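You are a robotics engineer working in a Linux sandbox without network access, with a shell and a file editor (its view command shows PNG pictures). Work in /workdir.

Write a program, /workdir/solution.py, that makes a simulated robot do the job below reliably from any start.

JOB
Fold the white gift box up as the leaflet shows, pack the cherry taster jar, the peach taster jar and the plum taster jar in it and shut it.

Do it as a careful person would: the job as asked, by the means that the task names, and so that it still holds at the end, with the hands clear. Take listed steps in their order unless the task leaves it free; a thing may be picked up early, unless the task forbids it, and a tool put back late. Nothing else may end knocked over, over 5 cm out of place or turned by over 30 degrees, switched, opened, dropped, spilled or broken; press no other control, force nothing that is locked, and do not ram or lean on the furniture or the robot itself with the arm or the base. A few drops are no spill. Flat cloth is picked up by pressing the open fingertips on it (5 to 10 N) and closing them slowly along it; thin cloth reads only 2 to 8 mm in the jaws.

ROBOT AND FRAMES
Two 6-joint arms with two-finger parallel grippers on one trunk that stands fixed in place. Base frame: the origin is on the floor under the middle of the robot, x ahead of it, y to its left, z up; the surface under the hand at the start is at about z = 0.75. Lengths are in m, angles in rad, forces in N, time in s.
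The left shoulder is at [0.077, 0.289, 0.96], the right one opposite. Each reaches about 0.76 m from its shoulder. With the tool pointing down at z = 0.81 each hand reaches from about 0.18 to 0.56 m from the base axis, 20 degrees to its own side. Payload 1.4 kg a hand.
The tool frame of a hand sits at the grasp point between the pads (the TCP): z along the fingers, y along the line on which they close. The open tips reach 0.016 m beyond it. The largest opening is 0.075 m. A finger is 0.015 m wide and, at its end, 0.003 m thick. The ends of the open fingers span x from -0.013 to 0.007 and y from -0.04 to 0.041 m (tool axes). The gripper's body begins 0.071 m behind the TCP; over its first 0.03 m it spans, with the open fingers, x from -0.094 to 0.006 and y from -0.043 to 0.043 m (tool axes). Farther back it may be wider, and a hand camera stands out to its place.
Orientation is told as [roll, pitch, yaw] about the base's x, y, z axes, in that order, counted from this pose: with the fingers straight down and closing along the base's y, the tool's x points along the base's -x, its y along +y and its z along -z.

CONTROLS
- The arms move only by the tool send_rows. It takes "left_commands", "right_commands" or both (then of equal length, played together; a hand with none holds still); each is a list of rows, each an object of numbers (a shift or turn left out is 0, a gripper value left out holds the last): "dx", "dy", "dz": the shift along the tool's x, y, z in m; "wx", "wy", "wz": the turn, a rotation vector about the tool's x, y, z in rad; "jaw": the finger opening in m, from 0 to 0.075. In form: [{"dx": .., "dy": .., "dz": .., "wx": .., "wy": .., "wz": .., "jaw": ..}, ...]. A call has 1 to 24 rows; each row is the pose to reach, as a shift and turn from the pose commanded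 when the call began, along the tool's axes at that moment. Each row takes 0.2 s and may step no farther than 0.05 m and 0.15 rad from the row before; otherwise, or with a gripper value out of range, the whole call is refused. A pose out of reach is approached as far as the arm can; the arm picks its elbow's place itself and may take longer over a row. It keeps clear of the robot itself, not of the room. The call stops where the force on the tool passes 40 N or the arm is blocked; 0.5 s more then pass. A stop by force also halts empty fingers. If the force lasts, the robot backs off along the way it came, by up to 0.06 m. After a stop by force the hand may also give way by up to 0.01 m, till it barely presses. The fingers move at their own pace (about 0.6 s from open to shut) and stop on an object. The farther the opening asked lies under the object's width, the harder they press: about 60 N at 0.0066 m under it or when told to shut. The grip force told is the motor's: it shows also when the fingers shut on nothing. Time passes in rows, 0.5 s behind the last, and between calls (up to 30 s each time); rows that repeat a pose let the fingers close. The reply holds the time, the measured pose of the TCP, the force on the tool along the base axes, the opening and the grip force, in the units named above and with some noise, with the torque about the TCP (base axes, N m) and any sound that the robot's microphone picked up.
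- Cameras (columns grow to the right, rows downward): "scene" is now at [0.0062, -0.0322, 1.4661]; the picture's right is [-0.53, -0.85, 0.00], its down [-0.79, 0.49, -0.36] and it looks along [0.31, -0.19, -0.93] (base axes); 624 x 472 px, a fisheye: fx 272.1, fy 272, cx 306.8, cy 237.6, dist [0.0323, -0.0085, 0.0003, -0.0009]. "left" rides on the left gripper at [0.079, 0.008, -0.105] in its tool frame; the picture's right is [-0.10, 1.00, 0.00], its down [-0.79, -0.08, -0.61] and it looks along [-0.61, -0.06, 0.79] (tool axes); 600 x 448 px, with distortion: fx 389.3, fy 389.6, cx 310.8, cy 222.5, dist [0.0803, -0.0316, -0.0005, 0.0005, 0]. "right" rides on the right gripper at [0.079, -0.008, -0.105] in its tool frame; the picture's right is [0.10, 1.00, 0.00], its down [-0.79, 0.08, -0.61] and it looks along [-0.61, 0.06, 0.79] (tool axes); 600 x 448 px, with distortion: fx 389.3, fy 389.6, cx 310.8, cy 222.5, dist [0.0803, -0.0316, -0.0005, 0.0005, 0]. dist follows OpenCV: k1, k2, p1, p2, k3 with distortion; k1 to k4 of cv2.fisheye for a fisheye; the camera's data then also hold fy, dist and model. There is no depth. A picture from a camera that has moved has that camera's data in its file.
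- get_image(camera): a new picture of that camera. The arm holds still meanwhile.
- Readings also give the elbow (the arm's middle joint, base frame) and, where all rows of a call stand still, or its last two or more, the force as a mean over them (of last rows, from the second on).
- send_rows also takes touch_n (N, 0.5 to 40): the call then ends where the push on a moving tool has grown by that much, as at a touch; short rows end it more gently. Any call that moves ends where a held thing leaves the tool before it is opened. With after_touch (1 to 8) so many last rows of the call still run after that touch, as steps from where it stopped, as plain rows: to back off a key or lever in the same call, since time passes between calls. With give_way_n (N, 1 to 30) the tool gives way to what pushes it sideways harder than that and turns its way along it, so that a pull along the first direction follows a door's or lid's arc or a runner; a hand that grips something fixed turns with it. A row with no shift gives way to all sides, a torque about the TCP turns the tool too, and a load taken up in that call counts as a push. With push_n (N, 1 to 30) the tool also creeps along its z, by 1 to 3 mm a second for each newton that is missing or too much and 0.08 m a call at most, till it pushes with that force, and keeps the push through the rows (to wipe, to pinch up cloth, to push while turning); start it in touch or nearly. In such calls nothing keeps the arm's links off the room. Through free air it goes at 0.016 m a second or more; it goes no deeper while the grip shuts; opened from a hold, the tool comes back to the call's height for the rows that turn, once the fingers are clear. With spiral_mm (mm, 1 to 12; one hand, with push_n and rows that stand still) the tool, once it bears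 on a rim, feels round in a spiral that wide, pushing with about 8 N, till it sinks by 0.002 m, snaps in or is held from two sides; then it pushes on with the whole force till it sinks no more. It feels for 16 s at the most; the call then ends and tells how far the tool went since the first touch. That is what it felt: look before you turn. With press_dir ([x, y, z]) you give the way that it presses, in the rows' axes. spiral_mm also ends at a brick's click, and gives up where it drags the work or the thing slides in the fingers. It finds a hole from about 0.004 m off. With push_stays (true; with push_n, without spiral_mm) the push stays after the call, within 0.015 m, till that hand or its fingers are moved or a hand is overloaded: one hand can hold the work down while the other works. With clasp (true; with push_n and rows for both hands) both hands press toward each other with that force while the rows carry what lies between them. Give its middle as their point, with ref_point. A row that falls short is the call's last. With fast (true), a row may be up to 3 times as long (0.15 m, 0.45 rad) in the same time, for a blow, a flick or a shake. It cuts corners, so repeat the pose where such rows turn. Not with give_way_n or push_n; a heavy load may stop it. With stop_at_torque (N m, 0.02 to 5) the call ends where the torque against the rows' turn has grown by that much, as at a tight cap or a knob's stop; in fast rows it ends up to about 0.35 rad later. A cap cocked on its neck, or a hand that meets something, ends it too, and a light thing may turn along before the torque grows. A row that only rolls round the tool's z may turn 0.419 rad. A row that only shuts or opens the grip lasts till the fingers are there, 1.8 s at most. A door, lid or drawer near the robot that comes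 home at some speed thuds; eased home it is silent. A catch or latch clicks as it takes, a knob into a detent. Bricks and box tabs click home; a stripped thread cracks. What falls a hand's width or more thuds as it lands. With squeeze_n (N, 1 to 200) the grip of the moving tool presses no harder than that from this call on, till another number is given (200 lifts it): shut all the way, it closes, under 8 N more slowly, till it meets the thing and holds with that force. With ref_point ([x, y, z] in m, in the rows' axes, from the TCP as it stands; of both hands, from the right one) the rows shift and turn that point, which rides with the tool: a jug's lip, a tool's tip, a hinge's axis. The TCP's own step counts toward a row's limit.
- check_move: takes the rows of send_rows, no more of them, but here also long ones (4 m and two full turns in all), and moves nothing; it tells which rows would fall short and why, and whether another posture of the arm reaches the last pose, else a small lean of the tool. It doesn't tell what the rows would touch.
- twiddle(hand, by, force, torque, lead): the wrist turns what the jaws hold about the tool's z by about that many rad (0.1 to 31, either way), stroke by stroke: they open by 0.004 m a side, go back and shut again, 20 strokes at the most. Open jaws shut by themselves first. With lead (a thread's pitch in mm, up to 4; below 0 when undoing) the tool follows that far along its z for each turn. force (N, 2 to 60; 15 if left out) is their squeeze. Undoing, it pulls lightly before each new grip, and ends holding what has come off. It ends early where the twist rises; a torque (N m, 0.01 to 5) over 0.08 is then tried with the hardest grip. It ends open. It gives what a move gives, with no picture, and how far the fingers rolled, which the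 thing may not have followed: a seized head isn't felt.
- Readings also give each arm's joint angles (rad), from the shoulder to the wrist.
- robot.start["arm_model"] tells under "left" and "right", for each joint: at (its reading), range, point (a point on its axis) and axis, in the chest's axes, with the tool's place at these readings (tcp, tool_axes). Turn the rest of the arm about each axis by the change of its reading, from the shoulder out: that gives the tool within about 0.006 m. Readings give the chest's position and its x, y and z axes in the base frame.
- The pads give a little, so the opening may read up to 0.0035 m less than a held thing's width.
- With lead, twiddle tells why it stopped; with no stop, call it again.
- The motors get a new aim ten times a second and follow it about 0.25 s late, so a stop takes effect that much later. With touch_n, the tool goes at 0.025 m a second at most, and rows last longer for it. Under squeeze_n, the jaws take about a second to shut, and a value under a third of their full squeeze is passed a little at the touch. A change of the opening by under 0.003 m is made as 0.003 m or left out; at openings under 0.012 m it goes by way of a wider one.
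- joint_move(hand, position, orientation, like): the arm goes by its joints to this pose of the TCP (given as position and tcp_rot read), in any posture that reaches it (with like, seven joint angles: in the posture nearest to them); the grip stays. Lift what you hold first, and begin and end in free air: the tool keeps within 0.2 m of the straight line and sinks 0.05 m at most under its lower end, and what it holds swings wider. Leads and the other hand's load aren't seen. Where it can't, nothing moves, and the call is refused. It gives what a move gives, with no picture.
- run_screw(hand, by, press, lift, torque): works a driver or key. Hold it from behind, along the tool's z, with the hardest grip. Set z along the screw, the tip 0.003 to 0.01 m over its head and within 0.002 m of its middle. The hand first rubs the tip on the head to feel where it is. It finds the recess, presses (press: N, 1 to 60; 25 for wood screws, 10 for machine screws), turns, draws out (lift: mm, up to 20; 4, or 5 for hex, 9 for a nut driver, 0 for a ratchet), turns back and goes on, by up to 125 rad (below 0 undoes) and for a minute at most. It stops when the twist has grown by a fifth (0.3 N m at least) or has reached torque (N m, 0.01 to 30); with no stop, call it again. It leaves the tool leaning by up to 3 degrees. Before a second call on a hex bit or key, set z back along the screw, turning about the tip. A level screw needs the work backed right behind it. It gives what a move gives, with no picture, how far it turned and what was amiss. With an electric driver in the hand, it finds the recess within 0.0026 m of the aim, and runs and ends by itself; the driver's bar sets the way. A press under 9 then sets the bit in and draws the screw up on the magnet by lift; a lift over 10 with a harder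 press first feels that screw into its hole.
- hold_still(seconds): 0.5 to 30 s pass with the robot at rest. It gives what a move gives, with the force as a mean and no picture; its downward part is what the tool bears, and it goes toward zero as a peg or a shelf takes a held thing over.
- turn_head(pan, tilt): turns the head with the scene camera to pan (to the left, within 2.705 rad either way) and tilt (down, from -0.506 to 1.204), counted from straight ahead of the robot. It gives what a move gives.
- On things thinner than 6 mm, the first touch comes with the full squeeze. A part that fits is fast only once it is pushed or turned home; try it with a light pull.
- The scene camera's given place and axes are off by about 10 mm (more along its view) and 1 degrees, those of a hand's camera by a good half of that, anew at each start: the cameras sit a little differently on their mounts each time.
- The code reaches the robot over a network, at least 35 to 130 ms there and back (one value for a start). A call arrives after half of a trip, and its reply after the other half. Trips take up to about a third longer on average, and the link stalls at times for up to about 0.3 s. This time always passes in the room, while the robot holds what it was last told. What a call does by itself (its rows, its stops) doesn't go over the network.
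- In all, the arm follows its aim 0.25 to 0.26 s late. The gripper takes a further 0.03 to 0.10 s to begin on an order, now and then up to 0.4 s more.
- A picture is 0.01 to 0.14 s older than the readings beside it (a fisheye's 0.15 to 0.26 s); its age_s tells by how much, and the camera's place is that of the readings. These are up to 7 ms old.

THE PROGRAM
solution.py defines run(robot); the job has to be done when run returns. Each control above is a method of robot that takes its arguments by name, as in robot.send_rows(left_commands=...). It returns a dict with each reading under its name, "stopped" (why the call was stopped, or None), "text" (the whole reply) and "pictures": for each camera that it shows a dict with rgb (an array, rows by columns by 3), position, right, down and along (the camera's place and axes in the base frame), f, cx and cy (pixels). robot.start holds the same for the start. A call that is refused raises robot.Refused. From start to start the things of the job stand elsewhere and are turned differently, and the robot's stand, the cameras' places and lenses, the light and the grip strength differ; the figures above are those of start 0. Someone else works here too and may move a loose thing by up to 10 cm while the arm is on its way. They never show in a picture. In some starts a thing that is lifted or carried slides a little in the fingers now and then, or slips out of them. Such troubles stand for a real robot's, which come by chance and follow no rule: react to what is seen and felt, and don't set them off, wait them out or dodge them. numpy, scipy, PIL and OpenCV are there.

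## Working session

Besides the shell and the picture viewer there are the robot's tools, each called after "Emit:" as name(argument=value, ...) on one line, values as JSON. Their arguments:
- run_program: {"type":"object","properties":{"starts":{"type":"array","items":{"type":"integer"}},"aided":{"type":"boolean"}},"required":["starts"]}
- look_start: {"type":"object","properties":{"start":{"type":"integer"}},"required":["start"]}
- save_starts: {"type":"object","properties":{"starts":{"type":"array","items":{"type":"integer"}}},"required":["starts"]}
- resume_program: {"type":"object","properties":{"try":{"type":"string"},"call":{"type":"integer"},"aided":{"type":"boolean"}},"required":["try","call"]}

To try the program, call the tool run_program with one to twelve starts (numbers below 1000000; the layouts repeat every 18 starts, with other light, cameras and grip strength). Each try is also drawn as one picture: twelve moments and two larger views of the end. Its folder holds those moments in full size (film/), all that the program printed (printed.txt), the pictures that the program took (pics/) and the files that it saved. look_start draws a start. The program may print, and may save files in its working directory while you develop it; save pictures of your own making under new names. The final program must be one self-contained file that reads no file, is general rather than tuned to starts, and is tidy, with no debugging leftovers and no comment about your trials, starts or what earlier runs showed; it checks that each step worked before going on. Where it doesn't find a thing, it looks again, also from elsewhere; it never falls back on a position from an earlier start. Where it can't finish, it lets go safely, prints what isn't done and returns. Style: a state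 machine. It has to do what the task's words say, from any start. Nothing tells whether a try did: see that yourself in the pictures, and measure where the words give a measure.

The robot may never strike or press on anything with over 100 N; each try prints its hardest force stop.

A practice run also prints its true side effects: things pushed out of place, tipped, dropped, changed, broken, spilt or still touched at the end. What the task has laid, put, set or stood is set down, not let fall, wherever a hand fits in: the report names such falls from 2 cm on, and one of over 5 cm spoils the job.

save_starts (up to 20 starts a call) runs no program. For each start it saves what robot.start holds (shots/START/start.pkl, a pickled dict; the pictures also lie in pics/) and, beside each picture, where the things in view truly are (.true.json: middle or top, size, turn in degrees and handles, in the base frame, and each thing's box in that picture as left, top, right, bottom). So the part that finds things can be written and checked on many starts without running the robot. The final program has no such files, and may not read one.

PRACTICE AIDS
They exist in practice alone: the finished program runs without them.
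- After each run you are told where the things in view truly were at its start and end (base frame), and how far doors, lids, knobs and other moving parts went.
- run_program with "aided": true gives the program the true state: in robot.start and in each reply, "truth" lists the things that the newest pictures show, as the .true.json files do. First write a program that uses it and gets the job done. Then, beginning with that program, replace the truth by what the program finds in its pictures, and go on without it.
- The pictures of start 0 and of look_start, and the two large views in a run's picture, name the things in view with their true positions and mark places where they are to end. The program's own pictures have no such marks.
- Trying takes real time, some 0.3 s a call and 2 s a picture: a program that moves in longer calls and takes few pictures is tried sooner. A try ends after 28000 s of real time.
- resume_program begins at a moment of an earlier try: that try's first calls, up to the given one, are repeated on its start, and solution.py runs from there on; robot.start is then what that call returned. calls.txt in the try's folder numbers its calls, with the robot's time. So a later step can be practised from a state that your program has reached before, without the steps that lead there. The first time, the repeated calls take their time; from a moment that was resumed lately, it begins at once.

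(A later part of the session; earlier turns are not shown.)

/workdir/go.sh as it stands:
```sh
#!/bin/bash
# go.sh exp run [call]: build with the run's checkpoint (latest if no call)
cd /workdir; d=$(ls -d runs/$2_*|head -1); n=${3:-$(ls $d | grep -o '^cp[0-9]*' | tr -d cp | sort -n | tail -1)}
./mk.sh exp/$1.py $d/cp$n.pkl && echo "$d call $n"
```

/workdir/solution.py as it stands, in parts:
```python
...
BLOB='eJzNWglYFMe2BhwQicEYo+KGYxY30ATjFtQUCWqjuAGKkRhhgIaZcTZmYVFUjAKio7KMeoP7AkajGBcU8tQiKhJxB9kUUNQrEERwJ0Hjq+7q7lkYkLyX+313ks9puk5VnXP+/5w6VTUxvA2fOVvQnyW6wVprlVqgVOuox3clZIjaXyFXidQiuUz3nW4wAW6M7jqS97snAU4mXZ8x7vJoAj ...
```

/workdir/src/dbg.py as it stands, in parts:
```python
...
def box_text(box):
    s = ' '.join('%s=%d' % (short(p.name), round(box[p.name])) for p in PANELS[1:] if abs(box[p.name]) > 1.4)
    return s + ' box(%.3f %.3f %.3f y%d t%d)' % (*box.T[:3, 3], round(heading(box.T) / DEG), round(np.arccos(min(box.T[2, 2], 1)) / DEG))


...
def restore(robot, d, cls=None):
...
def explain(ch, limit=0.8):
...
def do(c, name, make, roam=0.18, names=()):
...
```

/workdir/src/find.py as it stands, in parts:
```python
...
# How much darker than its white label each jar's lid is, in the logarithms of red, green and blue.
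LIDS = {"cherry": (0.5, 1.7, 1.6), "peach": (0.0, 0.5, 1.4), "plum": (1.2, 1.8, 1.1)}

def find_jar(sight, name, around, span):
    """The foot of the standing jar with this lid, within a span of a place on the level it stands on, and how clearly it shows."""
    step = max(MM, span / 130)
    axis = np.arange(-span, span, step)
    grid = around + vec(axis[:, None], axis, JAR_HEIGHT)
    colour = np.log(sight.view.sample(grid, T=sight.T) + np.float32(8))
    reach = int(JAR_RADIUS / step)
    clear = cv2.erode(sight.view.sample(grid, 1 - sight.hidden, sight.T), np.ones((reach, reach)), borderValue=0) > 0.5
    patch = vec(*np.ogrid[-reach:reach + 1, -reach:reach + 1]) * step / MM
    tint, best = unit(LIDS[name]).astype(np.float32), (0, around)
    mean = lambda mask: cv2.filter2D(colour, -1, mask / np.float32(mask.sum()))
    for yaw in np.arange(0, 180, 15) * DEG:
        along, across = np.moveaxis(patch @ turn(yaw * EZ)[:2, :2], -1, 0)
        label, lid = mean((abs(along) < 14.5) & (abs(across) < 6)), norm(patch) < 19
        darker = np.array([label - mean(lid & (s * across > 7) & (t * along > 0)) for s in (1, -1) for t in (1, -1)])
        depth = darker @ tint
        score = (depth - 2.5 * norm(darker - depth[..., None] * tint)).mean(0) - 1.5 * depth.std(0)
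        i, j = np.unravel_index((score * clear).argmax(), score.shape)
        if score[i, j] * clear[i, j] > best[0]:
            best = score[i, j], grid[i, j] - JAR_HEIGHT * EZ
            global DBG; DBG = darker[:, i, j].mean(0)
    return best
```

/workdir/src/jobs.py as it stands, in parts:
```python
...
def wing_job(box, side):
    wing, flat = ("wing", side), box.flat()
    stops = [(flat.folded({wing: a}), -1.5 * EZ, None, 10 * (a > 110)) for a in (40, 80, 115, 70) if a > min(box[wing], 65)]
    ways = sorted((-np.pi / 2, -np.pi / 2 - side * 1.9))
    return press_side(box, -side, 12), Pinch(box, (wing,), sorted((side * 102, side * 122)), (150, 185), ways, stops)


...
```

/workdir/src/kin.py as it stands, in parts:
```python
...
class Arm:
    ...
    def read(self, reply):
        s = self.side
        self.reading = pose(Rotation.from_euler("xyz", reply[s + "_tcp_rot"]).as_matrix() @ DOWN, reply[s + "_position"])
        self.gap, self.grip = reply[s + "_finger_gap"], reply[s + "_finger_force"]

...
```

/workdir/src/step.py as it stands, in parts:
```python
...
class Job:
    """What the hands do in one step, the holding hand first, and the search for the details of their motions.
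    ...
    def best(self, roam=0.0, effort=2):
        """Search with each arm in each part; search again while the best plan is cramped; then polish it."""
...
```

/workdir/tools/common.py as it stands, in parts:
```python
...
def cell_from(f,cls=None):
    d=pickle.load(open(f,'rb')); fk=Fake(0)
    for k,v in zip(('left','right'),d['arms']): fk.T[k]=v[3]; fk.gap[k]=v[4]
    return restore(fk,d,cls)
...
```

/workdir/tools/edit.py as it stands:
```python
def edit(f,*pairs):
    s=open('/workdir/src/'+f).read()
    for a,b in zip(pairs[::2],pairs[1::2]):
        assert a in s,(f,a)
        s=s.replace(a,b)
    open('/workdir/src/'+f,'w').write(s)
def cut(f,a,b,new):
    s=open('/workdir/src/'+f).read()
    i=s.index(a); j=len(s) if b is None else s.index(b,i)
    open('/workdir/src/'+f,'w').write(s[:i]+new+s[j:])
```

```bash
cd /workdir; cat src/motions.py src/jobs.py
```

```text
# ---------------------------------------------------------------- motions of one hand at the box

LEAN, ROLL = (-1.0, 1.0), (-4.0, 4.0)
TURN = [LEAN, LEAN, ROLL]
HOVER = 7 * MM
READY, HOLD, WORK, LEAVE = 0, 10, 20, 30


def raised(T, height):
    return shifted(T, height * EZ)


class Motion:
    """A family of ways for a hand: the bounds of its numbers and, for given numbers, its keys, flaws and rooms."""

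    def flaws(self, *numbers):
        return []

    def rooms(self, *numbers):
        return []

    def strain(self, *all_keys):
        return []


def inside(names, x, y):
    """How far, in millimetres, a place on the flat blank lies within one of some panels."""
    return -np.min([PANELS[INDEX[name]].beyond(np.array([x, y]) * MM) for name in names], 0) / MM


class Press(Motion):
    """The shut fingertips push a panel down: a lying one on the table, or one whose outer face is up on what bears it."""

    def __init__(self, box, panel, xs, ys, force, lying=True):
        self.now, self.box, self.panel, self.force = box.local(), box.flat(panel if lying else "floor"), panel, force
        self.height, self.narrow = (7 if lying else -4), panel[0] == "top"
        self.bounds = [xs, ys] + TURN

    def keys(self, x, y, *turned):
        R = tool_turn(*turned)
        T = placed(R, self.box.spot(self.panel, x, y, self.height))
        touch = raised(placed(R, self.now.spot(self.panel, x, y, self.height)), MM)
        above = backed(touch, 35 * MM)
        return [Key(HOLD, above, 0, self.now), Key(HOLD, touch, 0, self.now, rest=2 * self.narrow),
                Key(HOLD + 1, T, 0, self.box, self.force, speed=0.06, rest=2), Key(LEAVE, T, 0, None), Key(LEAVE, above, 0, None)]

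    def flaws(self, x, y, lean_x, lean_y, roll):
        return [1.5 * lean_x, 1.5 * lean_y] + [5 * lean_x, 3 * lean_y, 4 * np.sin(roll)] * self.narrow

    def strain(self, held, work=()):
        """How the other hand's push tends to spin the box about this hold."""
        return [np.cross(apply(key.T, TIP) - apply(held[2].T, TIP), key.force)[..., 2] / (12 * MM * norm(self.force)) for key in work]


class Drag(Motion):
    """One of two hands that press lightly on the lying card and slide it over the table."""

    def __init__(self, box, stops):
        self.now, self.box, self.stops = box.local(), box.flat(), stops
        self.lying = [p.name for p, corners in zip(PANELS, self.box.corners()) if corners[:, 2].max() < CARD]
        self.bounds = [(-0.21, 0.21), (-0.1, 0.25)] + TURN * 2

    def keys(self, x, y, *turned):
        start, end = np.array(turned[:3]), np.array(turned[3:])
        tips = [rotate(stop, vec(x, y, HOVER)) + stop[:3, 3] for stop in self.stops]
        poses = [placed(tool_turn(*start + t * (end - start)), tip) for t, tip in zip(np.linspace(0, 1, len(tips)), tips)]
        boxes = [self.box.at(stop) for stop in self.stops]
        keys = [Key(READY, backed(poses[0], 50 * MM), 0, self.now), Key(HOLD, poses[0], 0, boxes[0], -8 * EZ, speed=0.06, rest=1)]
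        for T, box, way in zip(poses[1:], boxes[1:], np.diff(tips, axis=0)):
            keys.append(Key(WORK, T, 0, box, 2 * way / (norm(way)[..., None] + 5 * MM) - 8 * EZ, speed=0.07))
        return keys + [Key(WORK, T, 0, box, -5 * EZ, rest=1), Key(LEAVE, T, 0, box), Key(LEAVE, backed(T, 50 * MM), 0, box)]

    def flaws(self, x, y, *turned):
        return [turned[i] for i in (0, 1, 3, 4)] + [0.5 * (turned[2] - turned[5])]

    def rooms(self, x, y, *turned):
        return [inside(self.lying, x / MM, y / MM) / 9]

    def strain(self, one, other):
        return [np.minimum(norm(apply(one[1].T, TIP) - apply(other[1].T, TIP)) - 0.21, 0) / 0.03]


class Pry(Motion):
    """A finger's pad pushes against the front wall's cut edge and lifts it by friction, turning the floor about the back crease."""
    JAW, LEAN = 40 * MM, 9 * DEG

    def __init__(self, box, push):
        self.states, self.push = [box.folded({"back": a}).flat("back") for a in (0, 10, 21, 32, 44)], push
        self.bounds = [(-78, 78), (0.02, 0.25), (-1, 1)]

    def keys(self, x, heel, flip):
        R, pad = tool_turn(heel * np.sign(flip), self.LEAN, np.pi * (flip < 0)), vec(0, -np.sign(flip) * self.JAW / 2, TIP[2])
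        at = lambda box, beyond: placed(R, box.spot("front", x, -112.4 - beyond, 0) + HOVER * EZ, pad)
        flat, last, touched = self.states[0], self.states[-1], ("front",)
        outside, edge = at(flat, 12), at(flat, 0)
        keys = [Key(WORK, raised(outside, 30 * MM), self.JAW, flat), Key(WORK, outside, self.JAW, flat, -4.5 * EZ, speed=0.06, rest=1),
                Key(WORK, edge, self.JAW, flat, [0, 5, -6], touched, speed=0.04),
                Key(WORK, edge, self.JAW, flat, [0, self.push, -5], touched, speed=0.04)]
        keys += [Key(WORK, at(box, 0), self.JAW, box, rotate(box.T, [0, self.push, -0.5]), touched, speed=0.04) for box in self.states[1:]]
        return keys + [Key(WORK, at(last, 12), self.JAW, last, speed=0.08)]

    def flaws(self, x, heel, flip):
        return [5 * (heel - 0.1)]

    def rooms(self, x, heel, flip):
        return [(abs(x) - 14) / 7]


class Sweep(Motion):
    """The shut fingertips push on a panel's outer face and turn it about its crease."""

    def __init__(self, box, crease, start, end, angle, press=1.0, touched=(), early=False):
        self.now, self.box, self.crease, self.press = box.local(), box.flat(), crease, press
        self.early, self.touched = early, (crease,) + touched
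        first = max(box[crease] + 5, 25)
        self.states = [self.box.folded({crease: a}) for a in np.linspace(first, angle, int((angle - first) / 36) + 2)]
        self.bounds = start + TURN + end + TURN

    def keys(self, *numbers):
        k = INDEX[self.crease]
        start, end = np.array(numbers[:5]), np.array(numbers[5:])
        keys = self.entry(*start)
        for box, t in zip(self.states, np.linspace(0, 1, len(self.states))):
            x, y, *turned = np.r_[start[:2] + t * t * (end - start)[:2], start[2:] + t * (end - start)[2:]]
            R, normal, out = tool_turn(*turned), box.frames[k, :3, 2], rotate(box.frames[k], PANELS[k].out)
            wedge = np.clip(-R[..., 2] @ normal, 0, 0.7)[..., None]
            push = PANELS[k].moment / ((vec(x, y, 0) * MM - PANELS[k].pivot) @ PANELS[k].out)[..., None]
            T = placed(R, box.spot(self.crease, x, y, -4))
            stage = HOLD + 1 if self.early and t == 0 else WORK
            keys.append(Key(stage, T, 0, box, push * (normal - wedge * out) * (1 if t else 0.6), self.touched, speed=0.08))
        return keys + [Key(WORK, T, 0, box, normal * push * self.press, self.touched, rest=5, dwell=12 * (self.press > 1)),
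                       Key(WORK, backed(T, 20 * MM), 0, box, touched=self.touched), Key(WORK, backed(T, 75 * MM), 0, box)]

    def entry(self, x, y, *turned):
        """The way behind the panel, along the fingers."""
        box, stage = (self.now, READY) if self.early else (self.box, WORK)
        R = tool_turn(*turned)
        inside = box.spot(self.crease, x, y, -18)
        inside[..., 2] = np.maximum(inside[..., 2], HOVER)
        T = placed(R, inside)
        return [Key(stage, backed(T, 50 * MM), 0, box), Key(stage, backed(T, 20 * MM), 0, box, speed=0.08), Key(stage, T, 0, box, speed=0.08)]

    def flaws(self, *numbers):
        return [0.5 * (a - b) for a, b in zip(numbers[2:5], numbers[7:])]

    def rooms(self, *numbers):
        start, end = np.array(numbers[:2]), np.array(numbers[5:7])
        notch = [(x * np.sign(start[0]) - 14) / 8 for x in (start[0], end[0])] * (self.crease == "front")
        return notch + [inside(self.touched, *start + t * (end - start)) / 4 + 1 * (t > 0) for t in np.linspace(0, 1, 5)]


class Stroke(Motion):
    """The shut fingertips lead an ear round, low down and near its end, where its wall yields least."""
    LEVER = 40

    def __init__(self, box, ear, angle):
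        self.box, self.ear = box.flat(), ear
        self.states = [self.box.folded({ear: a}) for a in np.linspace(box[ear] + 5, angle, int((angle - box[ear]) / 28) + 2)]
        self.bounds = [(11, 24)] + TURN * 2

    def keys(self, height, *turned):
        k, start, end = INDEX[self.ear], np.array(turned[:3]), np.array(turned[3:])
        x, y = self.ear[1] * (89.6 + self.LEVER), np.sign(PANELS[k].outline[0, 1]) * (51.5 + height)
        at = lambda box, t, gap: placed(tool_turn(*start + t * (end - start)), box.spot(self.ear, x, y, -gap))
        T, touch = at(self.box, 0, 17), dict(touched=(self.ear,), depth=12 * MM, speed=0.07)
        keys = [Key(WORK, backed(T, 60 * MM), 0, self.box), Key(WORK, backed(T, 25 * MM), 0, self.box, **touch), Key(WORK, T, 0, self.box, **touch)]
        for box, t in zip(self.states, np.linspace(0, 1, len(self.states))):
            T, push = at(box, t, 6), box.frames[k, :3, 2] * PANELS[k].moment / (self.LEVER * MM)
            keys.append(Key(WORK, T, 0, box, push * min(0.4 + 3 * t, 1), **touch))
        away = at(box, 1, 10)
        return keys + [Key(WORK, T, 0, box, push, rest=2, **touch), Key(WORK, away, 0, box, **touch), Key(WORK, raised(away, 30 * MM), 0, box, **touch),
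                       Key(WORK, raised(away, 65 * MM), 0, box)]

    def flaws(self, height, *turned):
        return [(height - 14) / 8] + [0.4 * (a - b) for a, b in zip(turned[:3], turned[3:])]


class Pinch(Motion):
    """The fingers take a panel by its faces and lead it through some states of the box.

    Each stop is a state, a force, the point where that acts (None: at the fingers) and how long to stay.
    """
    OPEN, REACH = 26 * MM, 85 * MM

    def __init__(self, box, panels, xs, ys, ways, stops, holds=False):
        self.now, self.panels, self.stops, self.holds = box.local(), panels, stops, holds
        self.bounds = [xs, ys, ways, (-1, 1)]

    def keys(self, x, y, way, flip):
        along, across = vec(np.cos(way), np.sin(way), 0), vec(0, 0, np.sign(flip))
        grip = pose(np.stack([np.cross(across, along), across, along], -1), vec(x, y, 1.5) * MM)
        at = lambda box: box.frames[INDEX[self.panels[0]]] @ grip
        held = dict(touched=self.panels, depth=self.REACH)
        T, stage = at(self.now), HOLD if self.holds else WORK
        keys = [Key(stage, backed(T, 65 * MM), self.OPEN, self.now), Key(stage, T, self.OPEN, self.now, speed=0.08, rest=1),
                Key(stage, T, 0, self.now, **held, rest=5, squeeze_n=40)]
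        for box, force, point, dwell in self.stops:
            T = at(box)
            torque = np.zeros(3) if point is None else np.cross(point - apply(T, TIP), force)
            keys.append(Key(stage, T, 0, box, force, **held, torque=torque, speed=0.12, dwell=dwell))
        keys += [Key(LEAVE, T, 0, None, **held, speed=0.12)] * self.holds
        return keys + [Key(LEAVE, T, self.OPEN, None, rest=2), Key(LEAVE, backed(T, 65 * MM), self.OPEN, None)]

    def flaws(self, x, y, way, flip):
        return [0.5 * (way - np.mean(self.bounds[2]))]

    def rooms(self, x, y, way, flip):
        return [inside(self.panels, x + d * np.cos(way), y + d * np.sin(way)) / 5 for d in (-8, 12)] + [(abs(x) - 14) / 7] * ("front" in self.panels)


class Roll(Motion):
    """One finger raises a side flap and rolls it over; the other comes down outside it, and the two work its tab into the slot."""
    # Outer wall, wall top and inner wall; the opening; the push along the flap's normal and downward.
    WAY = [((60, 10, 10), 14 * MM, 2.0, 0), ((88, 13, 13), 45 * MM, 2.2, 0), ((90, 30, 22), WIDE, 4.0, 0), ((90, 48, 32), WIDE, 3.5, 1),
           ((90, 60, 45), WIDE, 0, 4.5), ((90, 68, 52), 46 * MM, 0, 4.5), ((90, 80, 65), 30 * MM, 0, 4)]

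    def __init__(self, box, side):
        self.box, self.side = box.flat(), side
        self.flap = [(name, side) for name in ("outer", "top", "inner")]
        self.ears = {(name, side): 90 for name in ("front ear", "back ear")}
        self.touch = dict(touched=self.flap + list(self.ears), speed=0.06, persist=3)
        self.deep = dict(self.touch, depth=85 * MM)
        self.curl = sum(box[name] for name in self.flap)
        self.states = [self.state(step[0]) for step in self.WAY]
        self.pushed, self.jammed, self.shut = map(self.state, [(78, 50, 60), (90, 95, 63), (90, 80, 100)])
        self.bounds = [(-25, 25), (-0.2, 0.7), (-0.9, 0.9), (-0.8, 0.8), (-1, 1)]

    def state(self, angles):
        return self.box.folded({**dict(zip(self.flap, angles)), **self.ears})

    def keys(self, y, lean, first, last, flip):
        s = self.side
        turned = lambda lean, t: turn(vec(0, s * lean, 0)) @ tool_turn(0, first + t * (last - first), np.sign(flip) * np.pi / 2)
        pad = lambda jaw: vec(0, s * np.sign(flip) * jaw / 2, TIP[2])

        def on_flap(box, jaw, t, gap):
            angle = max(sum(box[name] for name in self.flap), 105) * DEG
            along, normal = vec(s * np.cos(angle), 0, np.sin(angle)), vec(-s * np.sin(angle), 0, np.cos(angle))
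            tip = box.spot(self.flap[2], s * 221, y, 0) - 19 * MM * along - gap * MM * normal
            return placed(turned(lean * (1 - t), t), tip, pad(jaw)), normal

        def behind_wall(box, lean, gap):
            return placed(turned(lean, 1), box.spot(self.flap[0], s * 148, y, -gap), -pad(62 * MM) + 2 * TIP)

        T, keys, begin = placed(turned(0, 1), vec(s * 90, y, 13) * MM), [], len(self.WAY)
        if self.curl < 85:
            jaw, begin = self.WAY[0][1], 0
            start = on_flap(self.box, jaw, 0, 22)[0]
            keys = [Key(WORK, raised(start, 45 * MM), jaw, self.box), Key(WORK, start, jaw, self.box),
                    Key(WORK, on_flap(self.box, jaw, 0, 5)[0], jaw, self.box, **self.touch)]
        elif self.curl < 245:
            start, begin = behind_wall(self.box, 0.65, 9), 5
            keys = [Key(WORK, backed(start, 50 * MM), 62 * MM, self.box), Key(WORK, start, 62 * MM, self.box, **self.touch),
                    Key(WORK, behind_wall(self.pushed, 0.35, 0), 62 * MM, self.pushed, -2 * s * EX, **self.touch)]
        for i, (box, (_, jaw, push, down)) in list(enumerate(zip(self.states, self.WAY)))[begin:]:
            pushed, normal = on_flap(box, jaw, min(i / 4, 1), 3 * (i < 4))
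            keys.append(Key(WORK, pushed, jaw, box, push * normal - down * EZ, **(self.touch if i < 4 else self.deep)))
        clear = Key(WORK, backed(T, 85 * MM), 24 * MM, self.shut)
        if keys:
            keys.append(Key(WORK, shifted(T, -s * 9 * MM * EX), 30 * MM, self.jammed, -6 * EZ, **self.deep, rest=3))
        return (keys or [clear, Key(WORK, T, 24 * MM, self.shut, **self.deep)]) + self.clinch(T) + [clear]

    def clinch(self, T):
        """Squeeze the tab over its slot, hold it there lightly so that it can sink, and rub the inner wall down."""
        key = lambda T, jaw, down, rest, **more: Key(WORK, T, jaw * MM, self.shut, -down * EZ, **self.deep, rest=rest, **more)
        tilted, couple = placed(turn(-self.side * 3 * DEG * EY) @ T[..., :3, :3], apply(T, TIP)), -self.side * 0.3 * EY
        high = raised(T, 8 * MM)
        rub = [key(high, 20, 0, 1), key(high, 9, 0, 5), key(T, 9, 8, 2)]
        return [key(T, 0, 1, 9, squeeze_n=30), key(raised(tilted, 6 * MM), 13, 0, 4, torque=couple),
                key(tilted, 13, 3.5, 3, torque=couple)] + 3 * rub + [key(T, 24, 0, 1)]

    def flaws(self, y, lean, first, last, flip):
        return [y / 15, lean, first - last, last]


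class Ferry(Motion):
    """The fingers take a standing jar from its sides and stand it on the box's floor; either half may be left out."""
    HOLD_AT = 27 * MM

    def __init__(self, box, source, target, lean=(-0.8, 0.8)):
        self.box, self.source, self.target = box.flat(), source, target
        self.bounds = [lean, ROLL, ROLL]

    def keys(self, lean, first, last):
        def grasp(foot, roll):
            return placed(turn(vec(0, 0, roll)) @ tool_turn(lean, 0, 0), foot + self.HOLD_AT * EZ, 3 * MM * EZ)

        keys, held = [], 2 * JAR_RADIUS
        if self.source is not None:
            T = grasp(self.source, first)
            keys += [Key(WORK, raised(T, 50 * MM), WIDE, self.box), Key(WORK, T, WIDE, self.box, speed=0.08, rest=2),
                     Key(WORK, T, 0, self.box, gap=held, rest=6, squeeze_n=35), Key(WORK, raised(T, 50 * MM), 0, self.box, gap=held, speed=0.08)]
            for key in keys:
                key.fixed = True
        if self.target is not None:
            T = grasp(self.target, last)
            keys += [Key(WORK, raised(T, 80 * MM), 0, self.box, gap=held), Key(WORK, raised(T, 14 * MM), 0, self.box, gap=held, speed=0.08),
                     Key(WORK, T, 0, self.box, -2.5 * EZ, gap=held, speed=0.03, rest=2), Key(WORK, T, held + 10 * MM, self.box, speed=0.03, rest=3),
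                     Key(WORK, raised(T, 70 * MM), held + 10 * MM, self.box, speed=0.08)]
        return keys

    def flaws(self, lean, first, last):
        return [2 * lean]


class Shut(Motion):
    """The fingers straddle the ridge of lid and tuck, lead the tuck in behind the front wall, and one of them pushes the lid down."""
    # Lid and tuck; the push toward the front and downward.
    WAY = [(12, 92, 1.2, 6), (28, 105, 0.8, 5), (45, 117, 0, 4.5), (58, 124, -0.5, 4.5), (69, 120, -0.5, 5)]

    def __init__(self, box):
        self.box = box.flat()
        self.way = [step for step in self.WAY[:2] if step[0] > box["lid"]] + self.WAY[2:]
        self.bounds = [(-45, 45), (16, 45), (16, 45), (-0.9, 0.9), (-0.9, 0.9), (-1, 1)]

    def keys(self, x, first, last, first_lean, last_lean, flip):
        def at(box, t, gap, spread=None, upright=0.0):
            behind = box.spot("lid", x, 211.4 - first - t * (last - first), -gap)
            across = box.spot("tuck", x, 211.4 + 26, -gap) - behind
            jaw = norm(across) if spread is None else spread + 0 * x
            slope = np.arctan2(-across[..., 2], -across[..., 1]) * (1 - upright)
            R = turn(vec(slope, 0, 0)) @ tool_turn(first_lean + t * (last_lean - first_lean), 0, 0) @ turn(vec(0, 0, np.pi * (flip < 0)))
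            return placed(R, behind, vec(0, np.sign(flip) * jaw / 2, TIP[2])), np.minimum(jaw, WIDE)

        def state(lid, tuck):
            wings = {("wing", s): max(self.box["wing", s], min(45 + lid, 88)) for s in (1, -1)}
            return self.box.folded({"lid": lid, "tuck": tuck, **wings})

        touch = dict(touched=("lid", "tuck"), depth=45 * MM, speed=0.06)
        T, jaw = at(self.box, 0, 6)
        keys = [Key(WORK, backed(T, 45 * MM), jaw, self.box), Key(WORK, T, jaw, self.box, **touch)]
        for i, (lid, tuck, ahead, down) in enumerate(self.way, 1):
            box = state(lid, max(tuck, self.box["tuck"]))
            keys.append(Key(WORK, *at(box, i / len(self.way), 1), box, vec(0, -ahead, -down), **touch))
        for lid, tuck, down, upright, rest in ((72, 100, 5, 0.4, 0), (90, 90, 9, 0.6, 0), (90, 90, 18, 0.6, 5)):
            box = state(lid, tuck)
            T, jaw = at(box, 1, 2, 66 * MM, upright)
            keys.append(Key(WORK, T, jaw, box, -down * EZ, **touch, rest=rest))
        return keys + [Key(WORK, raised(T, 4 * MM), jaw, box, **touch), Key(WORK, raised(T, 60 * MM), jaw, box)]

    def flaws(self, x, first, last, first_lean, last_lean, flip):
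        return [x / 30, (first - 28) / 12, (last - 28) / 8, first_lean, 2 * last_lean, first_lean - last_lean]


LID_PARTS = ("lid", "tuck", ("wing", 1), ("wing", -1))
ALONG_WALL = (-80, 80)


def pry_job(box):
    return Press(box, "back", ALONG_WALL, (60, 100), vec(0, -3, -21)), Pry(box, 10.5)


def raise_front_job(box):
    return (Press(box, "floor", ALONG_WALL, (-25, 10), vec(0, -2, -21)),
            Sweep(box, "front", [ALONG_WALL, (-105, -98)], [ALONG_WALL, (-102, -98)], 70, early=True))


def raise_back_job(box):
    return (Press(box, "floor", ALONG_WALL, (-30, 20), -20 * EZ),
            Sweep(box, "back", [(-100, 100), (170, 258)], [(-75, 75), (140, 250)], 110, touched=LID_PARTS))


def crease_back_job(box):
    stops = []
    for back, lid, along, down in ((80, 2, 0.7, 3), (105, 2, 1.3, 5), (130, 2, 0.8, 7.5), (153, -3, 0.3, 10), (125, 0, 0.5, 3), (90, 2, 0, 1)):
        state = box.flat().folded({"back": back, "lid": lid})
        stops.append((state, vec(0, -along, -down), state.spot("lid", 0, 126, 0), 12 * (down == 10)))
    return (Pinch(box, LID_PARTS, (-110, 110), (180, 210), (-np.pi, 0), stops),)


def crease_front_job(box):
    return (Press(box, "floor", ALONG_WALL, (15, 45), vec(0, -3.5, -21)),
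            Sweep(box, "front", [ALONG_WALL, (-105, -98)], [ALONG_WALL, (-99, -94)], 168, 2.2))


def ear_job(box, wall, side):
    return Press(box, "floor", ALONG_WALL, (-35, 35), -20 * EZ), Stroke(box, (wall + " ear", side), 160)


def pinch_front(box, states, downs, xs=(-72, 72)):
    stops = [(state, -down * EZ, None, 0) for state, down in zip(states, downs)]
    return (Pinch(box, ("front",), xs, (-92, -80), (0.6, np.pi - 0.6), stops),)


def carry_job(box, stops):
    flat = box.flat()
    states = [flat.at(raised(stop, 28 * MM)) for stop in stops]
    if box["front"] < 60:
        states = [(state, 0 * EZ, None, 0) for state in states] + [(flat.at(stops[-1]), -EZ, None, 0)]
        return (Pinch(box, LID_PARTS, (-110, 110), (150, 250), (-np.pi, 0), states),)
    states += [flat.at(stops[-1]).folded({"front": a}) for a in (90, 86)]
    return pinch_front(box, states, [0] * len(stops) + [1.5, 1.5])


def tilt_job(box, side):
    outer = ("outer", side)
    angles = list(np.linspace(box[outer], 62, 4)[1:]) + [30]
    states = [box.folded({outer: a, "front": 86}).flat(outer) for a in angles] + [box.folded({outer: 30, "front": a}).flat() for a in (90, 86)]
    return pinch_front(box, states, [3.5, 4, 4.5, 1, 1, 1], sorted((side * 25, side * 72)))


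def roll_job(box, side):
    held = lambda back, lid: box.flat().folded({"back": back, "lid": lid})
    stops = [(held(88, 8), vec(0, -0.5, -2), None, 0), (held(90, -3), vec(0, -2.2, -14), None, 0)]
    return Pinch(box, LID_PARTS, sorted((-side * 80, side * 10)), (135, 197), (-np.pi, 0), stops, holds=True), Roll(held(90, -8), side)


def press_side(box, side, force):
    return Press(box, ("top", side), (side * 158.5,) * 2, (-30, 30), -force * EZ, lying=False)


def seat_job(box, side):
    return (press_side(box, side, 22),)


def wing_job(box, side):
    wing, flat = ("wing", side), box.flat()
    stops = [(flat.folded({wing: a}), -1.5 * EZ, None, 10 * (a > 110)) for a in (40, 80, 115, 70) if a > min(box[wing], 65)]
    ways = sorted((-np.pi / 2, -np.pi / 2 - side * 1.9))
    return press_side(box, -side, 12), Pinch(box, (wing,), sorted((side * 102, side * 122)), (150, 185), ways, stops)


def tuck_job(box, most=108):
    states = [(box.flat().folded({"lid": 0, "tuck": a}), a) for a in (40, 80, most, 0.6 * most) if a > min(box["tuck"], 65)]
    stops = [(state, -(7 if a in (40, 80, most) else 1) * EZ, state.spot("tuck", 0, 213, 1.5), 10 * (a == most)) for state, a in states]
    return (Pinch(box, ("tuck",), (-65, 65), (230, 252), (-np.pi, 0), stops),)


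def shut_job(box):
    return (Shut(box),)
```

```bash
cd /workdir; cat src/dbg.py; cat exp/e33.py; cat tools/common.py; cat tools/scan.py; ls exp runs | tail -70
```

```text
np.set_printoptions(precision=3, suppress=True, linewidth=220)
SHORT = {'front wall': 'front', 'back wall': 'back', 'lid': 'lid', 'tuck flap': 'tuck'}
for _s, _l in (('left', -1), ('right', 1)):
    for _a, _b in (('front ear', 'front ear'), ('back ear', 'back ear'), ('outer wall', 'outer'), ('wall top', 'top'), ('inner wall', 'inner'), ('lid wing', 'wing')):
        SHORT[_s + ' ' + _a] = (_b, _l)
TRUE = {}


def short(name):
    if isinstance(name, str):
        return {'front': 'F', 'back': 'B', 'lid': 'L', 'tuck': 'TK'}.get(name, name)
    return 'lr'[name[1] > 0] + {'front ear': 'fe', 'back ear': 'be', 'outer': 'O', 'top': 'T', 'inner': 'I', 'wing': 'W'}[name[0]]


def truth(r):
    cur = {}
    tr = r.get('truth') or []
    for t in (tr['things'] if isinstance(tr, dict) else tr):
        n = t['name'].replace('white gift box', '').strip()
        cur[SHORT.get(n, n or 'box')] = t
    TRUE.update(cur)
    return cur


def true_box():
    b = TRUE['box']
    return Box(on_table(b['centre'][0], b['centre'][1], b['yaw'] * DEG), [TRUE.get(p.name, {'now': 0})['now'] * DEG for p in PANELS])


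def state_text(r):
    cur = truth(r)
    b = cur.get('box')
    s = ' '.join('%s=%d' % (short(k), round(cur[k]['now'])) for k in SHORT.values() if k in cur and abs(cur[k]['now']) > 2.4)
    return s + (' (%d %d y%d t%d)' % (*np.round(np.array(b['centre'][:2]) * 1000), b['yaw'], b['tilt']) if b else '')


def box_text(box):
    s = ' '.join('%s=%d' % (short(p.name), round(box[p.name])) for p in PANELS[1:] if abs(box[p.name]) > 1.4)
    return s + ' box(%.3f %.3f %.3f y%d t%d)' % (*box.T[:3, 3], round(heading(box.T) / DEG), round(np.arccos(min(box.T[2, 2], 1)) / DEG))


def note(rig, tag, arm=None, B=None):
    r = rig.reply
    s = ''
    if arm is not None:
        Bi = np.eye(4) if B is None else inv(B)
        s = '%s %d,%d,%d F %d,%d,%d g%d' % (arm.side[0], *np.round(apply(Bi @ arm.tool, TIP) * 1000), *np.round(Bi[:3, :3] @ arm.push()), round(arm.gap * 1000))
    extra = [l for l in r['text'].split('\n') if l and not l.startswith(('stops so', 'left_', 'right_', 'clock', 'chest', 'head', 'left joints', 'right joints'))]
    print('%d %s %s | %s %s' % (r['clock'], tag, s, state_text(r), ' '.join(extra)[:200]))


VERBOSE = True
import pickle, base64, zlib, time


class Counted:
    def __init__(self, robot, start=None, n=0):
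        self.robot, self.n, self.start, self.Refused = robot, n, start or robot.start, robot.Refused

    def __getattr__(self, name):
        f = getattr(self.robot, name)
        def call(**k):
            self.n += 1
            r = f(**k)
            truth(r)
            return r
        return call


def checkpoint(c, **more):
    start = {k: v for k, v in c.rig.robot.start.items() if k in ('arm_model', 'chest axes', 'chest position') or k.startswith(('left_', 'right_'))}
    start['pictures'] = {k: dict(v, rgb=np.zeros(v['rgb'].shape[:2]+(0,), np.uint8)) for k, v in c.rig.robot.start['pictures'].items()}
    d = dict(start=start, n=c.rig.robot.n, arms=[(a.error, a.aim, a.jaw, a.reading, a.gap) for a in c.arms], scene=c.rig.scene_error, box=(c.box.T, c.box.angles),
             things=[(s.seat, s.half, s.top, s.radius) for s in c.things], table=c.table, true=dict(TRUE), more=more)
    pickle.dump(d, open('cp%d.pkl' % d['n'], 'wb'))


def restore(robot, d, cls=None):
    if isinstance(d, str):
        d = pickle.loads(zlib.decompress(base64.b64decode(d)))
    c = (cls or Cell)(Counted(robot, d['start'], d['n']))
    for a, v in zip(c.arms, d['arms']):
        a.error, a.aim, a.jaw, a.reading, a.gap = v
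    for a in c.arms: a.lens.size = np.array([600, 448])
    c.rig.scene_error, c.box, c.table = d['scene'], Box(*d['box']), d['table']
    c.things = [Slab(*seat[:2, 3], heading(seat), *(2 * half), *rest) for seat, half, *rest in d['things']]
    c.rig.reply = robot.start
    TRUE.update(d['true'])
    c.more = d['more']
    return c


def explain(ch, limit=0.8):
    if not VERBOSE: return print('  %s cost %.0f room %.2f at %.2f %.2f %d' % (ch.arms[0].side[0], ch.cost, ch.room, *ch.x[-3:-1], ch.x[-1] / DEG))
    job, arms = ch.job, ch.arms
    x = ch.x[None]; seats = on_table(*x[:, -3:].T); keys = job.keys(x)
    flaws = job.rooms(arms, x)[1]
    out = ['%s cost %.1f room %.2f flaws %.1f seat %.1f' % (arms[0].side[0], ch.cost, ch.room, (flaws ** 2).sum(), cost_of(job.cell.seat_lack(seats))[0])]
    centres, now = [], {}
    for h, (arm, ks) in enumerate(zip(arms, keys)):
        q, give, room = job.reach(arm, seats, ks)
        if room.min() < limit: out.append('%d.%d %s %.1f' % (h, room.argmin() % len(ks), ['lee', 'aimlee', 'lag', 'table', 'jump'][room.argmin() // len(ks)], room.min()))
        centres.append(both_balls(arm, q, np.array([k.gap for k in ks]), give))
        r = room_around(centres[-1], job.cell.things)[:, 0]
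        if r.min() < limit: out.append('%d.%d obst %.1f b%d' % (h, r.min(1).argmin(), r.min(), r.min(0).argmin()))
    for h, (m, part) in enumerate(zip(job.motions, np.split(x.T, job.cuts))):
        if min([9] + [r[0] for r in m.rooms(*part)]) < limit: out.append('%d own' % h)
    for moment in moments(keys):
        for hand, i in moment.items(): now[hand] = keys[hand][i], centres[hand][:, i]
        box = keys[hand][i].box or box
        for h, (k, at) in now.items():
            r = room_at(at[0], box, seats, k.touched, k.depth)[0]
            if r.min() < limit and (h == hand or r.min() < 0.6): out.append('%d.%d box(h%d) %.1f b%d' % (hand, i, h, r.min(), r.argmin()))
        if len(now) == 2:
            r = room_between(now[0][1], now[1][1]).min()
            if r < limit: out.append('%d.%d arms %.1f' % (hand, i, r))
    print('  ' + '; '.join(out)[:300]); print('  x', ' '.join('%.2f' % v if abs(v) < 10 else '%d' % v for v in ch.x))


def aided_look(c, names=()):
    sights = c.glance(names)
    t = TRUE['box']
    angles = true_box().angles
    flat = Box(np.eye(4), angles)
    tilt = flat.folded({'back': t['tilt']}).flat('back').T if t['tilt'] else np.eye(4)
    seat = on_table(*(np.array(t['centre'][:2]) + c.more['gauge'][:2] - (turn(t['yaw'] * DEG * EZ) @ tilt[:3, 3])[:2]), t['yaw'] * DEG + c.more['gauge'][2])
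    guess = Box(seat @ tilt, angles)
    r = fit(guess, sights, [0.02, 0.02, 0.02, 0.004, 0.004, 0.002], np.full(len(PANELS), 0.015), [np.repeat([0.004, 0.001], 3)] * len(sights), (8, 5, 3, 2))
    c.box = r.box
    pickle.dump(dict(guess=(guess.T, guess.angles), fit=(r.box.T, r.box.angles), sights=[(s.view.__dict__, s.T, s.hidden > 0) for s in sights]), open('look%d.pkl' % c.rig.robot.n, 'wb'))
    print('look %d: %s share %.2f off %s' % (c.rig.robot.n, box_text(c.box), r.share, np.round(difference(r.box.T, guess.T) * [57, 57, 57, 1000, 1000, 1000], 1)))


def do(c, name, make, roam=0.18, names=()):
    for _ in range(3):
        t0 = time.time(); ch = Job(c, *make(c.box)).best()
        print(name, '%.0fs' % (time.time() - t0)); explain(ch)
        if ch.room > 0.5 and ch.cost < 40: break
        far = Job(c, *make(c.box)).best(roam); explain(far)
        if far.room < 0.5 and far.cost > ch.cost - 5:
            if ch.room > 0.1: break
            raise Trouble('no plan')
        (c.carry_to if c.box['back'] > 35 else c.drag_to)(far.seat); aided_look(c)
    ok = c.perform(ch)
    if not ok: print('STOPPED')
    aided_look(c, names); checkpoint(c, **c.more)
def run(robot):
    global VERBOSE
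    c=restore(robot,BLOB)
    for side in (1,-1):
        VERBOSE=1
        do(c,'roll %d'%side,lambda b:roll_job(b,side))
        if c.box['outer',side]<80: return
    VERBOSE=0
    R=c.arms[1]; c.park(c.arms[0])
    t=TRUE['peach taster jar']['centre']
    for i in range(3):
        q=viewpoints(R,vec(*t),(0.22,0.3),2000); q=q[free_room(R,q,WIDE,c.arms[0],c.box,c.things).min(1)>4]
        c.travel(R,q[norm(q-R.q).argsort()[20*i]],WIDE); s=c.rig.sight(R)
        pickle.dump((s.view.__dict__,s.T,s.hidden>0),open('jars%d.pkl'%i,'wb'))
    checkpoint(c,**c.more)
import sys,pickle,json,glob,os
for _f in ('kin','cam','geo','track','find','plan','rig','step','motions','jobs','cal','cell','dbg'): exec(open(f'/workdir/src/{_f}.py').read())
np.set_printoptions(precision=3,suppress=True,linewidth=200)
def start(s): return pickle.load(open(f'/workdir/shots/{s}/start.pkl','rb'))
from PIL import Image
def loadpic(f):
    d=json.load(open(f.replace('.png','.json'))); d['rgb']=np.array(Image.open(f).convert('RGB')); return View(d)
def save(img,f='view/a.png'): Image.fromarray(img).save('/workdir/'+f)
def tile(ims,cols=3,scale=1):
    h=max(i.shape[0] for i in ims); w=max(i.shape[1] for i in ims); cols=min(cols,len(ims))
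    M=np.zeros((h*((len(ims)+cols-1)//cols),w*cols,3),np.uint8)
    for i,im in enumerate(ims): M[h*(i//cols):h*(i//cols)+im.shape[0],w*(i%cols):w*(i%cols)+im.shape[1]]=im
    return M if scale==1 else cv2.resize(M,None,fx=scale,fy=scale,interpolation=cv2.INTER_AREA if scale<1 else cv2.INTER_CUBIC)
def overlay(v,box,T,im=None,col=(0,255,0),text=''):
    im=v.rgb.copy() if im is None else im
    k,X=visible_edges(box,v,T)[:2]
    if len(k):
        for p in v.project(X,T): cv2.circle(im,(int(round(p[0]*4)),int(round(p[1]*4))),4,col,-1,cv2.LINE_AA,2)
    cv2.putText(im,text,(3,14),0,0.5,(255,255,0),1)
    return im
exec(open('/workdir/tools/fake.py').read())
def cell_from(f,cls=None):
    d=pickle.load(open(f,'rb')); fk=Fake(0)
    for k,v in zip(('left','right'),d['arms']): fk.T[k]=v[3]; fk.gap[k]=v[4]
    return restore(fk,d,cls)
def load_sight(d,T,hidden):
    v=View.__new__(View); v.__dict__.update(d); s=Sight(v,T,np.zeros((0,4))); s.hidden=hidden.astype(np.float32); return s
exec(open('/workdir/tools/common.py').read())
c=cell_from('runs/038_start2/cp151.pkl'); c.things=c.things[1:]+[Slab(0.46,-0.22,-68*DEG,0.12,0.26,0.004)]
S={'front':88,'back':88}
for s in (1,-1): S.update({(n,s):90 for n in ('front ear','back ear','outer','top','inner')})
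def sc(name,state,make,y=0.05):
    res=[]
    for yaw in (0,-90,180,90):
        c.box=Box(on_table(0.4,y,yaw*DEG)).folded(state)
        ch=Job(c,*make(c.box)).best(0.12)
        res.append('%s %.0f/%.2f @%.2f,%.2f,%d'%(ch.arms[len(ch.keys)-1].side[0],ch.cost,ch.room,ch.x[-3],ch.x[-2],wrap(ch.x[-1])/DEG))
    print(name,' | '.join(res),flush=True)
def one(name,state,make,yaw=-87,roam=0.12,at=(0.42,0.05)):
    c.box=Box(on_table(*at,yaw*DEG)).folded(state)
    ch=Job(c,*make(c.box)).best(roam); print(name); explain(ch,1.0); return ch
e7.py
e8.py
e9.py

runs:
002_start1
003_start1
004_start16
005_start16
006_start16
007_start14
008_start10
009_start14
010_start1
011_start1
012_start1
013_start1
014_start15
015_start14
016_start14
017_start15
018_start15
019_start15
020_start1
020_start14
020_start15
020_start2
021_start15
022_start2
022_start7
022_start8
023_start0
023_start6
023_start9
024_start2
024_start4
025_start2
026_start2
027_start2
028_start2
029_start2
030_start2
031_start2
032_start2
033_start2
034_start2
035_start2
036_start2
037_start2
038_start2
039_start2
040_start2
041_start2
042_start2
043_start2
044_start2
045_start2
046_start2
047_start2
048_start2
049_start2
050_start2
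051_start2
052_start2
053_start2
054_start2
055_start2
056_start2
057_start2
058_start2
```

```bash
cd /workdir; python3 - <<'E'
exec(open('tools/edit.py').read())
edit('find.py','''
            global DBG; DBG = darker[:, i, j].mean(0)''','')
edit('find.py','''{"cherry": (0.5, 1.7, 1.6), "peach": (0.0, 0.5, 1.4), "plum": (1.2, 1.8, 1.1)}''','''{"cherry": (0.4, 1.15, 1.15), "peach": (0.0, 0.35, 1.1), "plum": (0.65, 1.0, 0.75)}''')
E
cat > exp/e34.py <<'E'
def run(robot):
    global VERBOSE
    c=restore(robot,BLOB)
    VERBOSE=2
    for side in (1,-1):
        do(c,'wing %d'%side,lambda b:wing_job(b,side))
        VERBOSE=1
E
./go.sh e34 058 455; cat > /tmp/s.py <<'E'
exec(open('/workdir/tools/common.py').read())
c=cell_from('runs/058_start2/cp455.pkl'); print(box_text(c.box))
for side in (1,-1):
    t=time.time(); ch=Job(c,*wing_job(c.box,side)).best(); explain(ch); print(time.time()-t)
    ch=Job(c,*wing_job(c.box,side)).best(0.18); explain(ch)
E
OMP_NUM_THREADS=1 python3 /tmp/s.py
```

```text
runs/058_start2 call 455
F=89 B=91 L=-2 rfe=89 rbe=89 rO=89 rT=85 rI=94 lfe=89 lbe=90 lO=89 lT=83 lI=96 box(0.409 -0.023 0.750 y-84 t0)
  l cost 2.7 room 1.02 flaws 1.8 seat 0.0
  x -158 -27 0.19 -0.03 2.91 117 178 -2.47 0.67 0.41 -0.02 -1.46
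1.220076084136963
  l cost 5.5 room 1.20 flaws 4.4 seat 0.7
  x -158 -16 0.40 -0.02 0.03 113 160 -2.61 0.58 0.50 0.01 -1.70
  r cost 3.4 room 0.81 flaws 1.3 seat 0.0
  x 158 -17 -0.17 0.20 0.07 -115 181 -0.70 -0.43 0.41 -0.02 -1.46
2.0810484886169434
  r cost 1.6 room 1.31 flaws 1.3 seat 0.0
  x 158 -13 -0.21 -0.05 -0.01 -105 182 -0.53 -0.81 0.43 -0.02 -1.60
```

Emit:
resume_program(try="058_start2", call=455, aided=true)

```text
start 2: the program ran to its end; ended at 1213 s after 35 calls; force stops 0; side effects: none; picture: runs/059_start2/film.png
truly, at the start (base frame, m): white gift box middle [0.389, 0.171, 0.751], turned -64.0 degrees; cherry taster jar middle [0.385, -0.25, 0.773], turned -68.0 degrees; white gift box inside top [0.393, 0.173, 0.753], turned -64.0 degrees; peach taster jar middle [0.459, -0.22, 0.773], turned -68.0 degrees; plum taster jar middle [0.533, -0.189, 0.773], turned -68.0 degrees; white gift box front wall middle [0.315, 0.136, 0.751], turned to 0.0 degrees (shut 90.0, open 0.0); white gift box right front ear middle [0.365, 0.035, 0.751], turned to -0.0 degrees (shut 90.0, open 0.0); white gift box left front ear middle [0.267, 0.238, 0.751], turned to -0.0 degrees (shut 90.0, open 0.0); white gift box right outer wall middle [0.443, 0.06, 0.751], turned to -0.0 degrees (shut 90.0, open 0.0); white gift box left outer wall middle [0.335, 0.283, 0.751], turned to -0.0 degrees (shut 90.0, open 0.0); white gift box back wall middle [0.463, 0.207, 0.751], turned to -0.0 degrees (shut 90.0, open 0.0); white gift box right wall top middle [0.458, 0.029, 0.751], turned to -0.0 degrees (shut 90.0, open 0.0); white gift box left wall top middle [0.32, 0.313, 0.751], turned to -0.0 degrees (shut 90.0, open 0.0); white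 gift box right back ear middle [0.51, 0.105, 0.751], turned to 0.0 degrees (shut 90.0, open 0.0); white gift box right inner wall middle [0.472, 0.0, 0.751], turned to -0.0 degrees (shut 90.0, open 0.0); white gift box left back ear middle [0.412, 0.308, 0.751], turned to 0.0 degrees (shut 90.0, open 0.0)
truly, at the end (base frame, m): white gift box middle [0.421, -0.02, 0.751], turned -84.0 degrees; cherry taster jar middle [0.385, -0.25, 0.773], turned -68.0 degrees; white gift box inside top [0.425, -0.02, 0.753], turned -84.0 degrees; peach taster jar middle [0.459, -0.22, 0.773], turned -68.0 degrees; plum taster jar middle [0.533, -0.189, 0.773], turned -68.0 degrees; white gift box tuck flap middle [0.474, -0.015, 0.939], turned to 0.9 degrees (shut 90.0, open 0.0); white gift box left lid wing middle [0.444, 0.073, 0.863], turned to 67.9 degrees (shut 90.0, open 0.0); white gift box left wall top middle [0.413, 0.069, 0.813], turned to 83.4 degrees (shut 90.0, open 0.0); white gift box left front ear middle [0.383, 0.067, 0.781], turned to 89.4 degrees (shut 90.0, open 0.0); white gift box right lid wing middle [0.462, -0.107, 0.863], turned to 67.1 degrees (shut 90.0, open 0.0); white gift box lid middle [0.474, -0.015, 0.862], turned to 0.2 degrees (shut 90.0, open 0.0); white gift box left inner wall middle [0.413, 0.066, 0.784], turned to 95.9 degrees (shut 90.0, open 0.0); white gift box left outer wall middle [0.412, 0.073, 0.782], turned to 89.6 degrees (shut 90.0, open 0.0); white gift box right wall top middle [0.43, -0.11, 0.813], turned to 85.2 degrees (shut 90.0, open 0.0); white gift box front wall middle [0.37, -0.025, 0.782], turned to 89.5 degrees (shut 90.0, open 0.0); white gift box right inner wall middle [0.43, -0.106, 0.783], turned to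 94.1 degrees (shut 90.0, open 0.0)
truly, parts that move: white gift box front wall turns from 90 (shut) to 0 (open) degrees: 0 at the start, 0 to 89.5 on the way, 89.5 at the end; white gift box right front ear turns from 90 (shut) to 0 (open) degrees: -0 at the start, -0 to 90.6 on the way, 89.4 at the end; white gift box left front ear turns from 90 (shut) to 0 (open) degrees: -0 at the start, -0 to 90 on the way, 89.4 at the end; white gift box right outer wall turns from 90 (shut) to 0 (open) degrees: -0 at the start, -0 to 90.4 on the way, 89.6 at the end; white gift box left outer wall turns from 90 (shut) to 0 (open) degrees: -0 at the start, -0 to 90.4 on the way, 89.6 at the end; white gift box back wall turns from 90 (shut) to 0 (open) degrees: -0 at the start, -0 to 90.5 on the way, 89.3 at the end; white gift box right wall top turns from 90 (shut) to 0 (open) degrees: -0 at the start, -0 to 99.3 on the way, 85.2 at the end; white gift box left wall top turns from 90 (shut) to 0 (open) degrees: -0 at the start, -0 to 99.3 on the way, 83.4 at the end
 F 0,0,0 g0 | F=89 B=90 lfe=89 lbe=90 lO=90 lT=83 lI=96 (418 -20 y-83 t0) 
1133 key 2 l -100,-30,59 F 1,1,-10 g0 | F=89 B=90 lfe=89 lbe=90 lO=90 lT=83 lI=96 (418 -20 y-83 t0) 
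1138 key 1 r 106,52,115 F 0,0,0 g26 | lfe=89 lbe=90 lO=90 lT=83 lI=96 rbe=90 rO=90 rT=85 rI=94 (418 -20 y-83 t0) 
1141 key 2 r 106,52,116 F 0,0,0 g2 | lfe=89 lbe=90 lO=90 lT=83 lI=96 rbe=90 rO=90 rT=85 rI=94 (418 -20 y-83 t0) 
1143 key 3 r 100,36,116 F 0,0,-1 g2 | lfe=89 lbe=89 lO=90 lT=83 lI=96 rbe=89 rO=90 rT=85 rI=94 rW=39 (418 -20 y-83 t0) 
1145 key 4 r 85,28,115 F 1,-2,1 g2 | lfe=89 lbe=89 lO=90 lT=83 lI=96 rbe=89 rO=90 rT=85 rI=94 rW=80 (419 -20 y-83 t0) 
1157 key 5 r 71,30,116 F 0,-1,0 g2 | lfe=89 lbe=89 lO=90 lT=83 lI=96 rT=85 rI=94 rW=114 (418 -20 y-83 t0) 
1159 key 6 r 91,29,116 F 0,0,-1 g2 | lfe=89 lbe=89 lO=90 lT=83 lI=96 rbe=89 rO=90 rT=85 rI=94 rW=71 (418 -20 y-83 t0) 
1160 key 7 r 91,28,116 F 0,0,0 g26 | lfe=89 lbe=89 lO=90 lT=83 lI=96 rbe=89 rO=90 rT=85 rI=94 rW=67 (418 -20 y-83 t0) 
1162 key 8 r 106,-15,161 F 0,-1,1 g26 | F=89 lfe=89 lbe=89 lO=90 lT=83 lI=96 rT=85 rW=67 (418 -20 y-83 t0) 
look 473: F=90 B=90 rfe=89 rbe=89 rW=67 rO=89 rT=85 rI=94 lfe=89 lbe=89 lO=89 lT=83 lI=96 box(0.409 -0.022 0.749 y-84 t0) share 0.79 off [ 0.1 -0.2  0.1 -1.2  1.3 -0.7]
wing -1 2s
  r cost 3.9 room 0.79 flaws 1.7 seat 0.0; 1.5 arms 0.8
  x 158 -30 -0.19 0.24 -0.09 -121 179 -0.73 -0.98 0.41 -0.02 -1.46
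1179 key 1 r 92,-29,72 F -2,1,-3 g0 | F=89 B=89 lO=90 lT=83 rbe=89 rO=90 rT=85 rI=94 rW=67 (418 -20 y-83 t0) 
1181 key 2 r 98,-39,60 F -1,1,-11 g0 | F=89 lO=90 lT=83 rbe=89 rO=90 rT=85 rI=94 rW=67 (418 -20 y-83 t0) 
1185 key 1 l -108,53,122 F 1,0,-1 g27 | F=89 lbe=89 lO=90 lT=83 lI=96 rbe=89 rO=90 rT=85 rI=94 rW=67 (418 -20 y-83 t0) 
1188 key 2 l -108,54,120 F 0,0,-1 g2 | F=89 lbe=89 lO=90 lT=83 lI=96 rbe=89 rO=90 rT=85 rI=94 rW=67 (418 -20 y-83 t0) 
1191 key 4 l -85,28,121 F 0,-1,-1 g2 | lbe=89 lO=90 lT=83 lI=96 lW=80 rbe=90 rO=90 rT=85 rI=94 rW=67 (421 -21 y-84 t0) 
1203 key 5 l -67,30,121 F 0,0,-2 g2 | lO=90 lT=83 lI=96 lW=115 rbe=90 rO=90 rT=85 rI=94 rW=67 (421 -21 y-84 t0) 
1205 key 6 l -89,29,121 F 0,0,-2 g2 | lbe=89 lO=90 lT=83 lI=96 lW=72 rbe=89 rO=90 rT=85 rI=94 rW=67 (421 -21 y-84 t0) 
1207 key 8 l -108,-17,163 F -1,-1,1 g26 | F=90 lT=83 lI=96 lW=68 rbe=89 rO=90 rT=85 rI=94 rW=67 (421 -20 y-84 t0) 
look 490: F=90 B=89 TK=2 rfe=89 rbe=89 rW=67 rO=89 rT=85 rI=94 lfe=89 lbe=89 lW=67 lO=90 lT=84 lI=96 box(0.413 -0.023 0.749 y-85 t0) share 0.82 off [ 0.1 -0.4 -0.  -0.3  0.5 -0.6]
```

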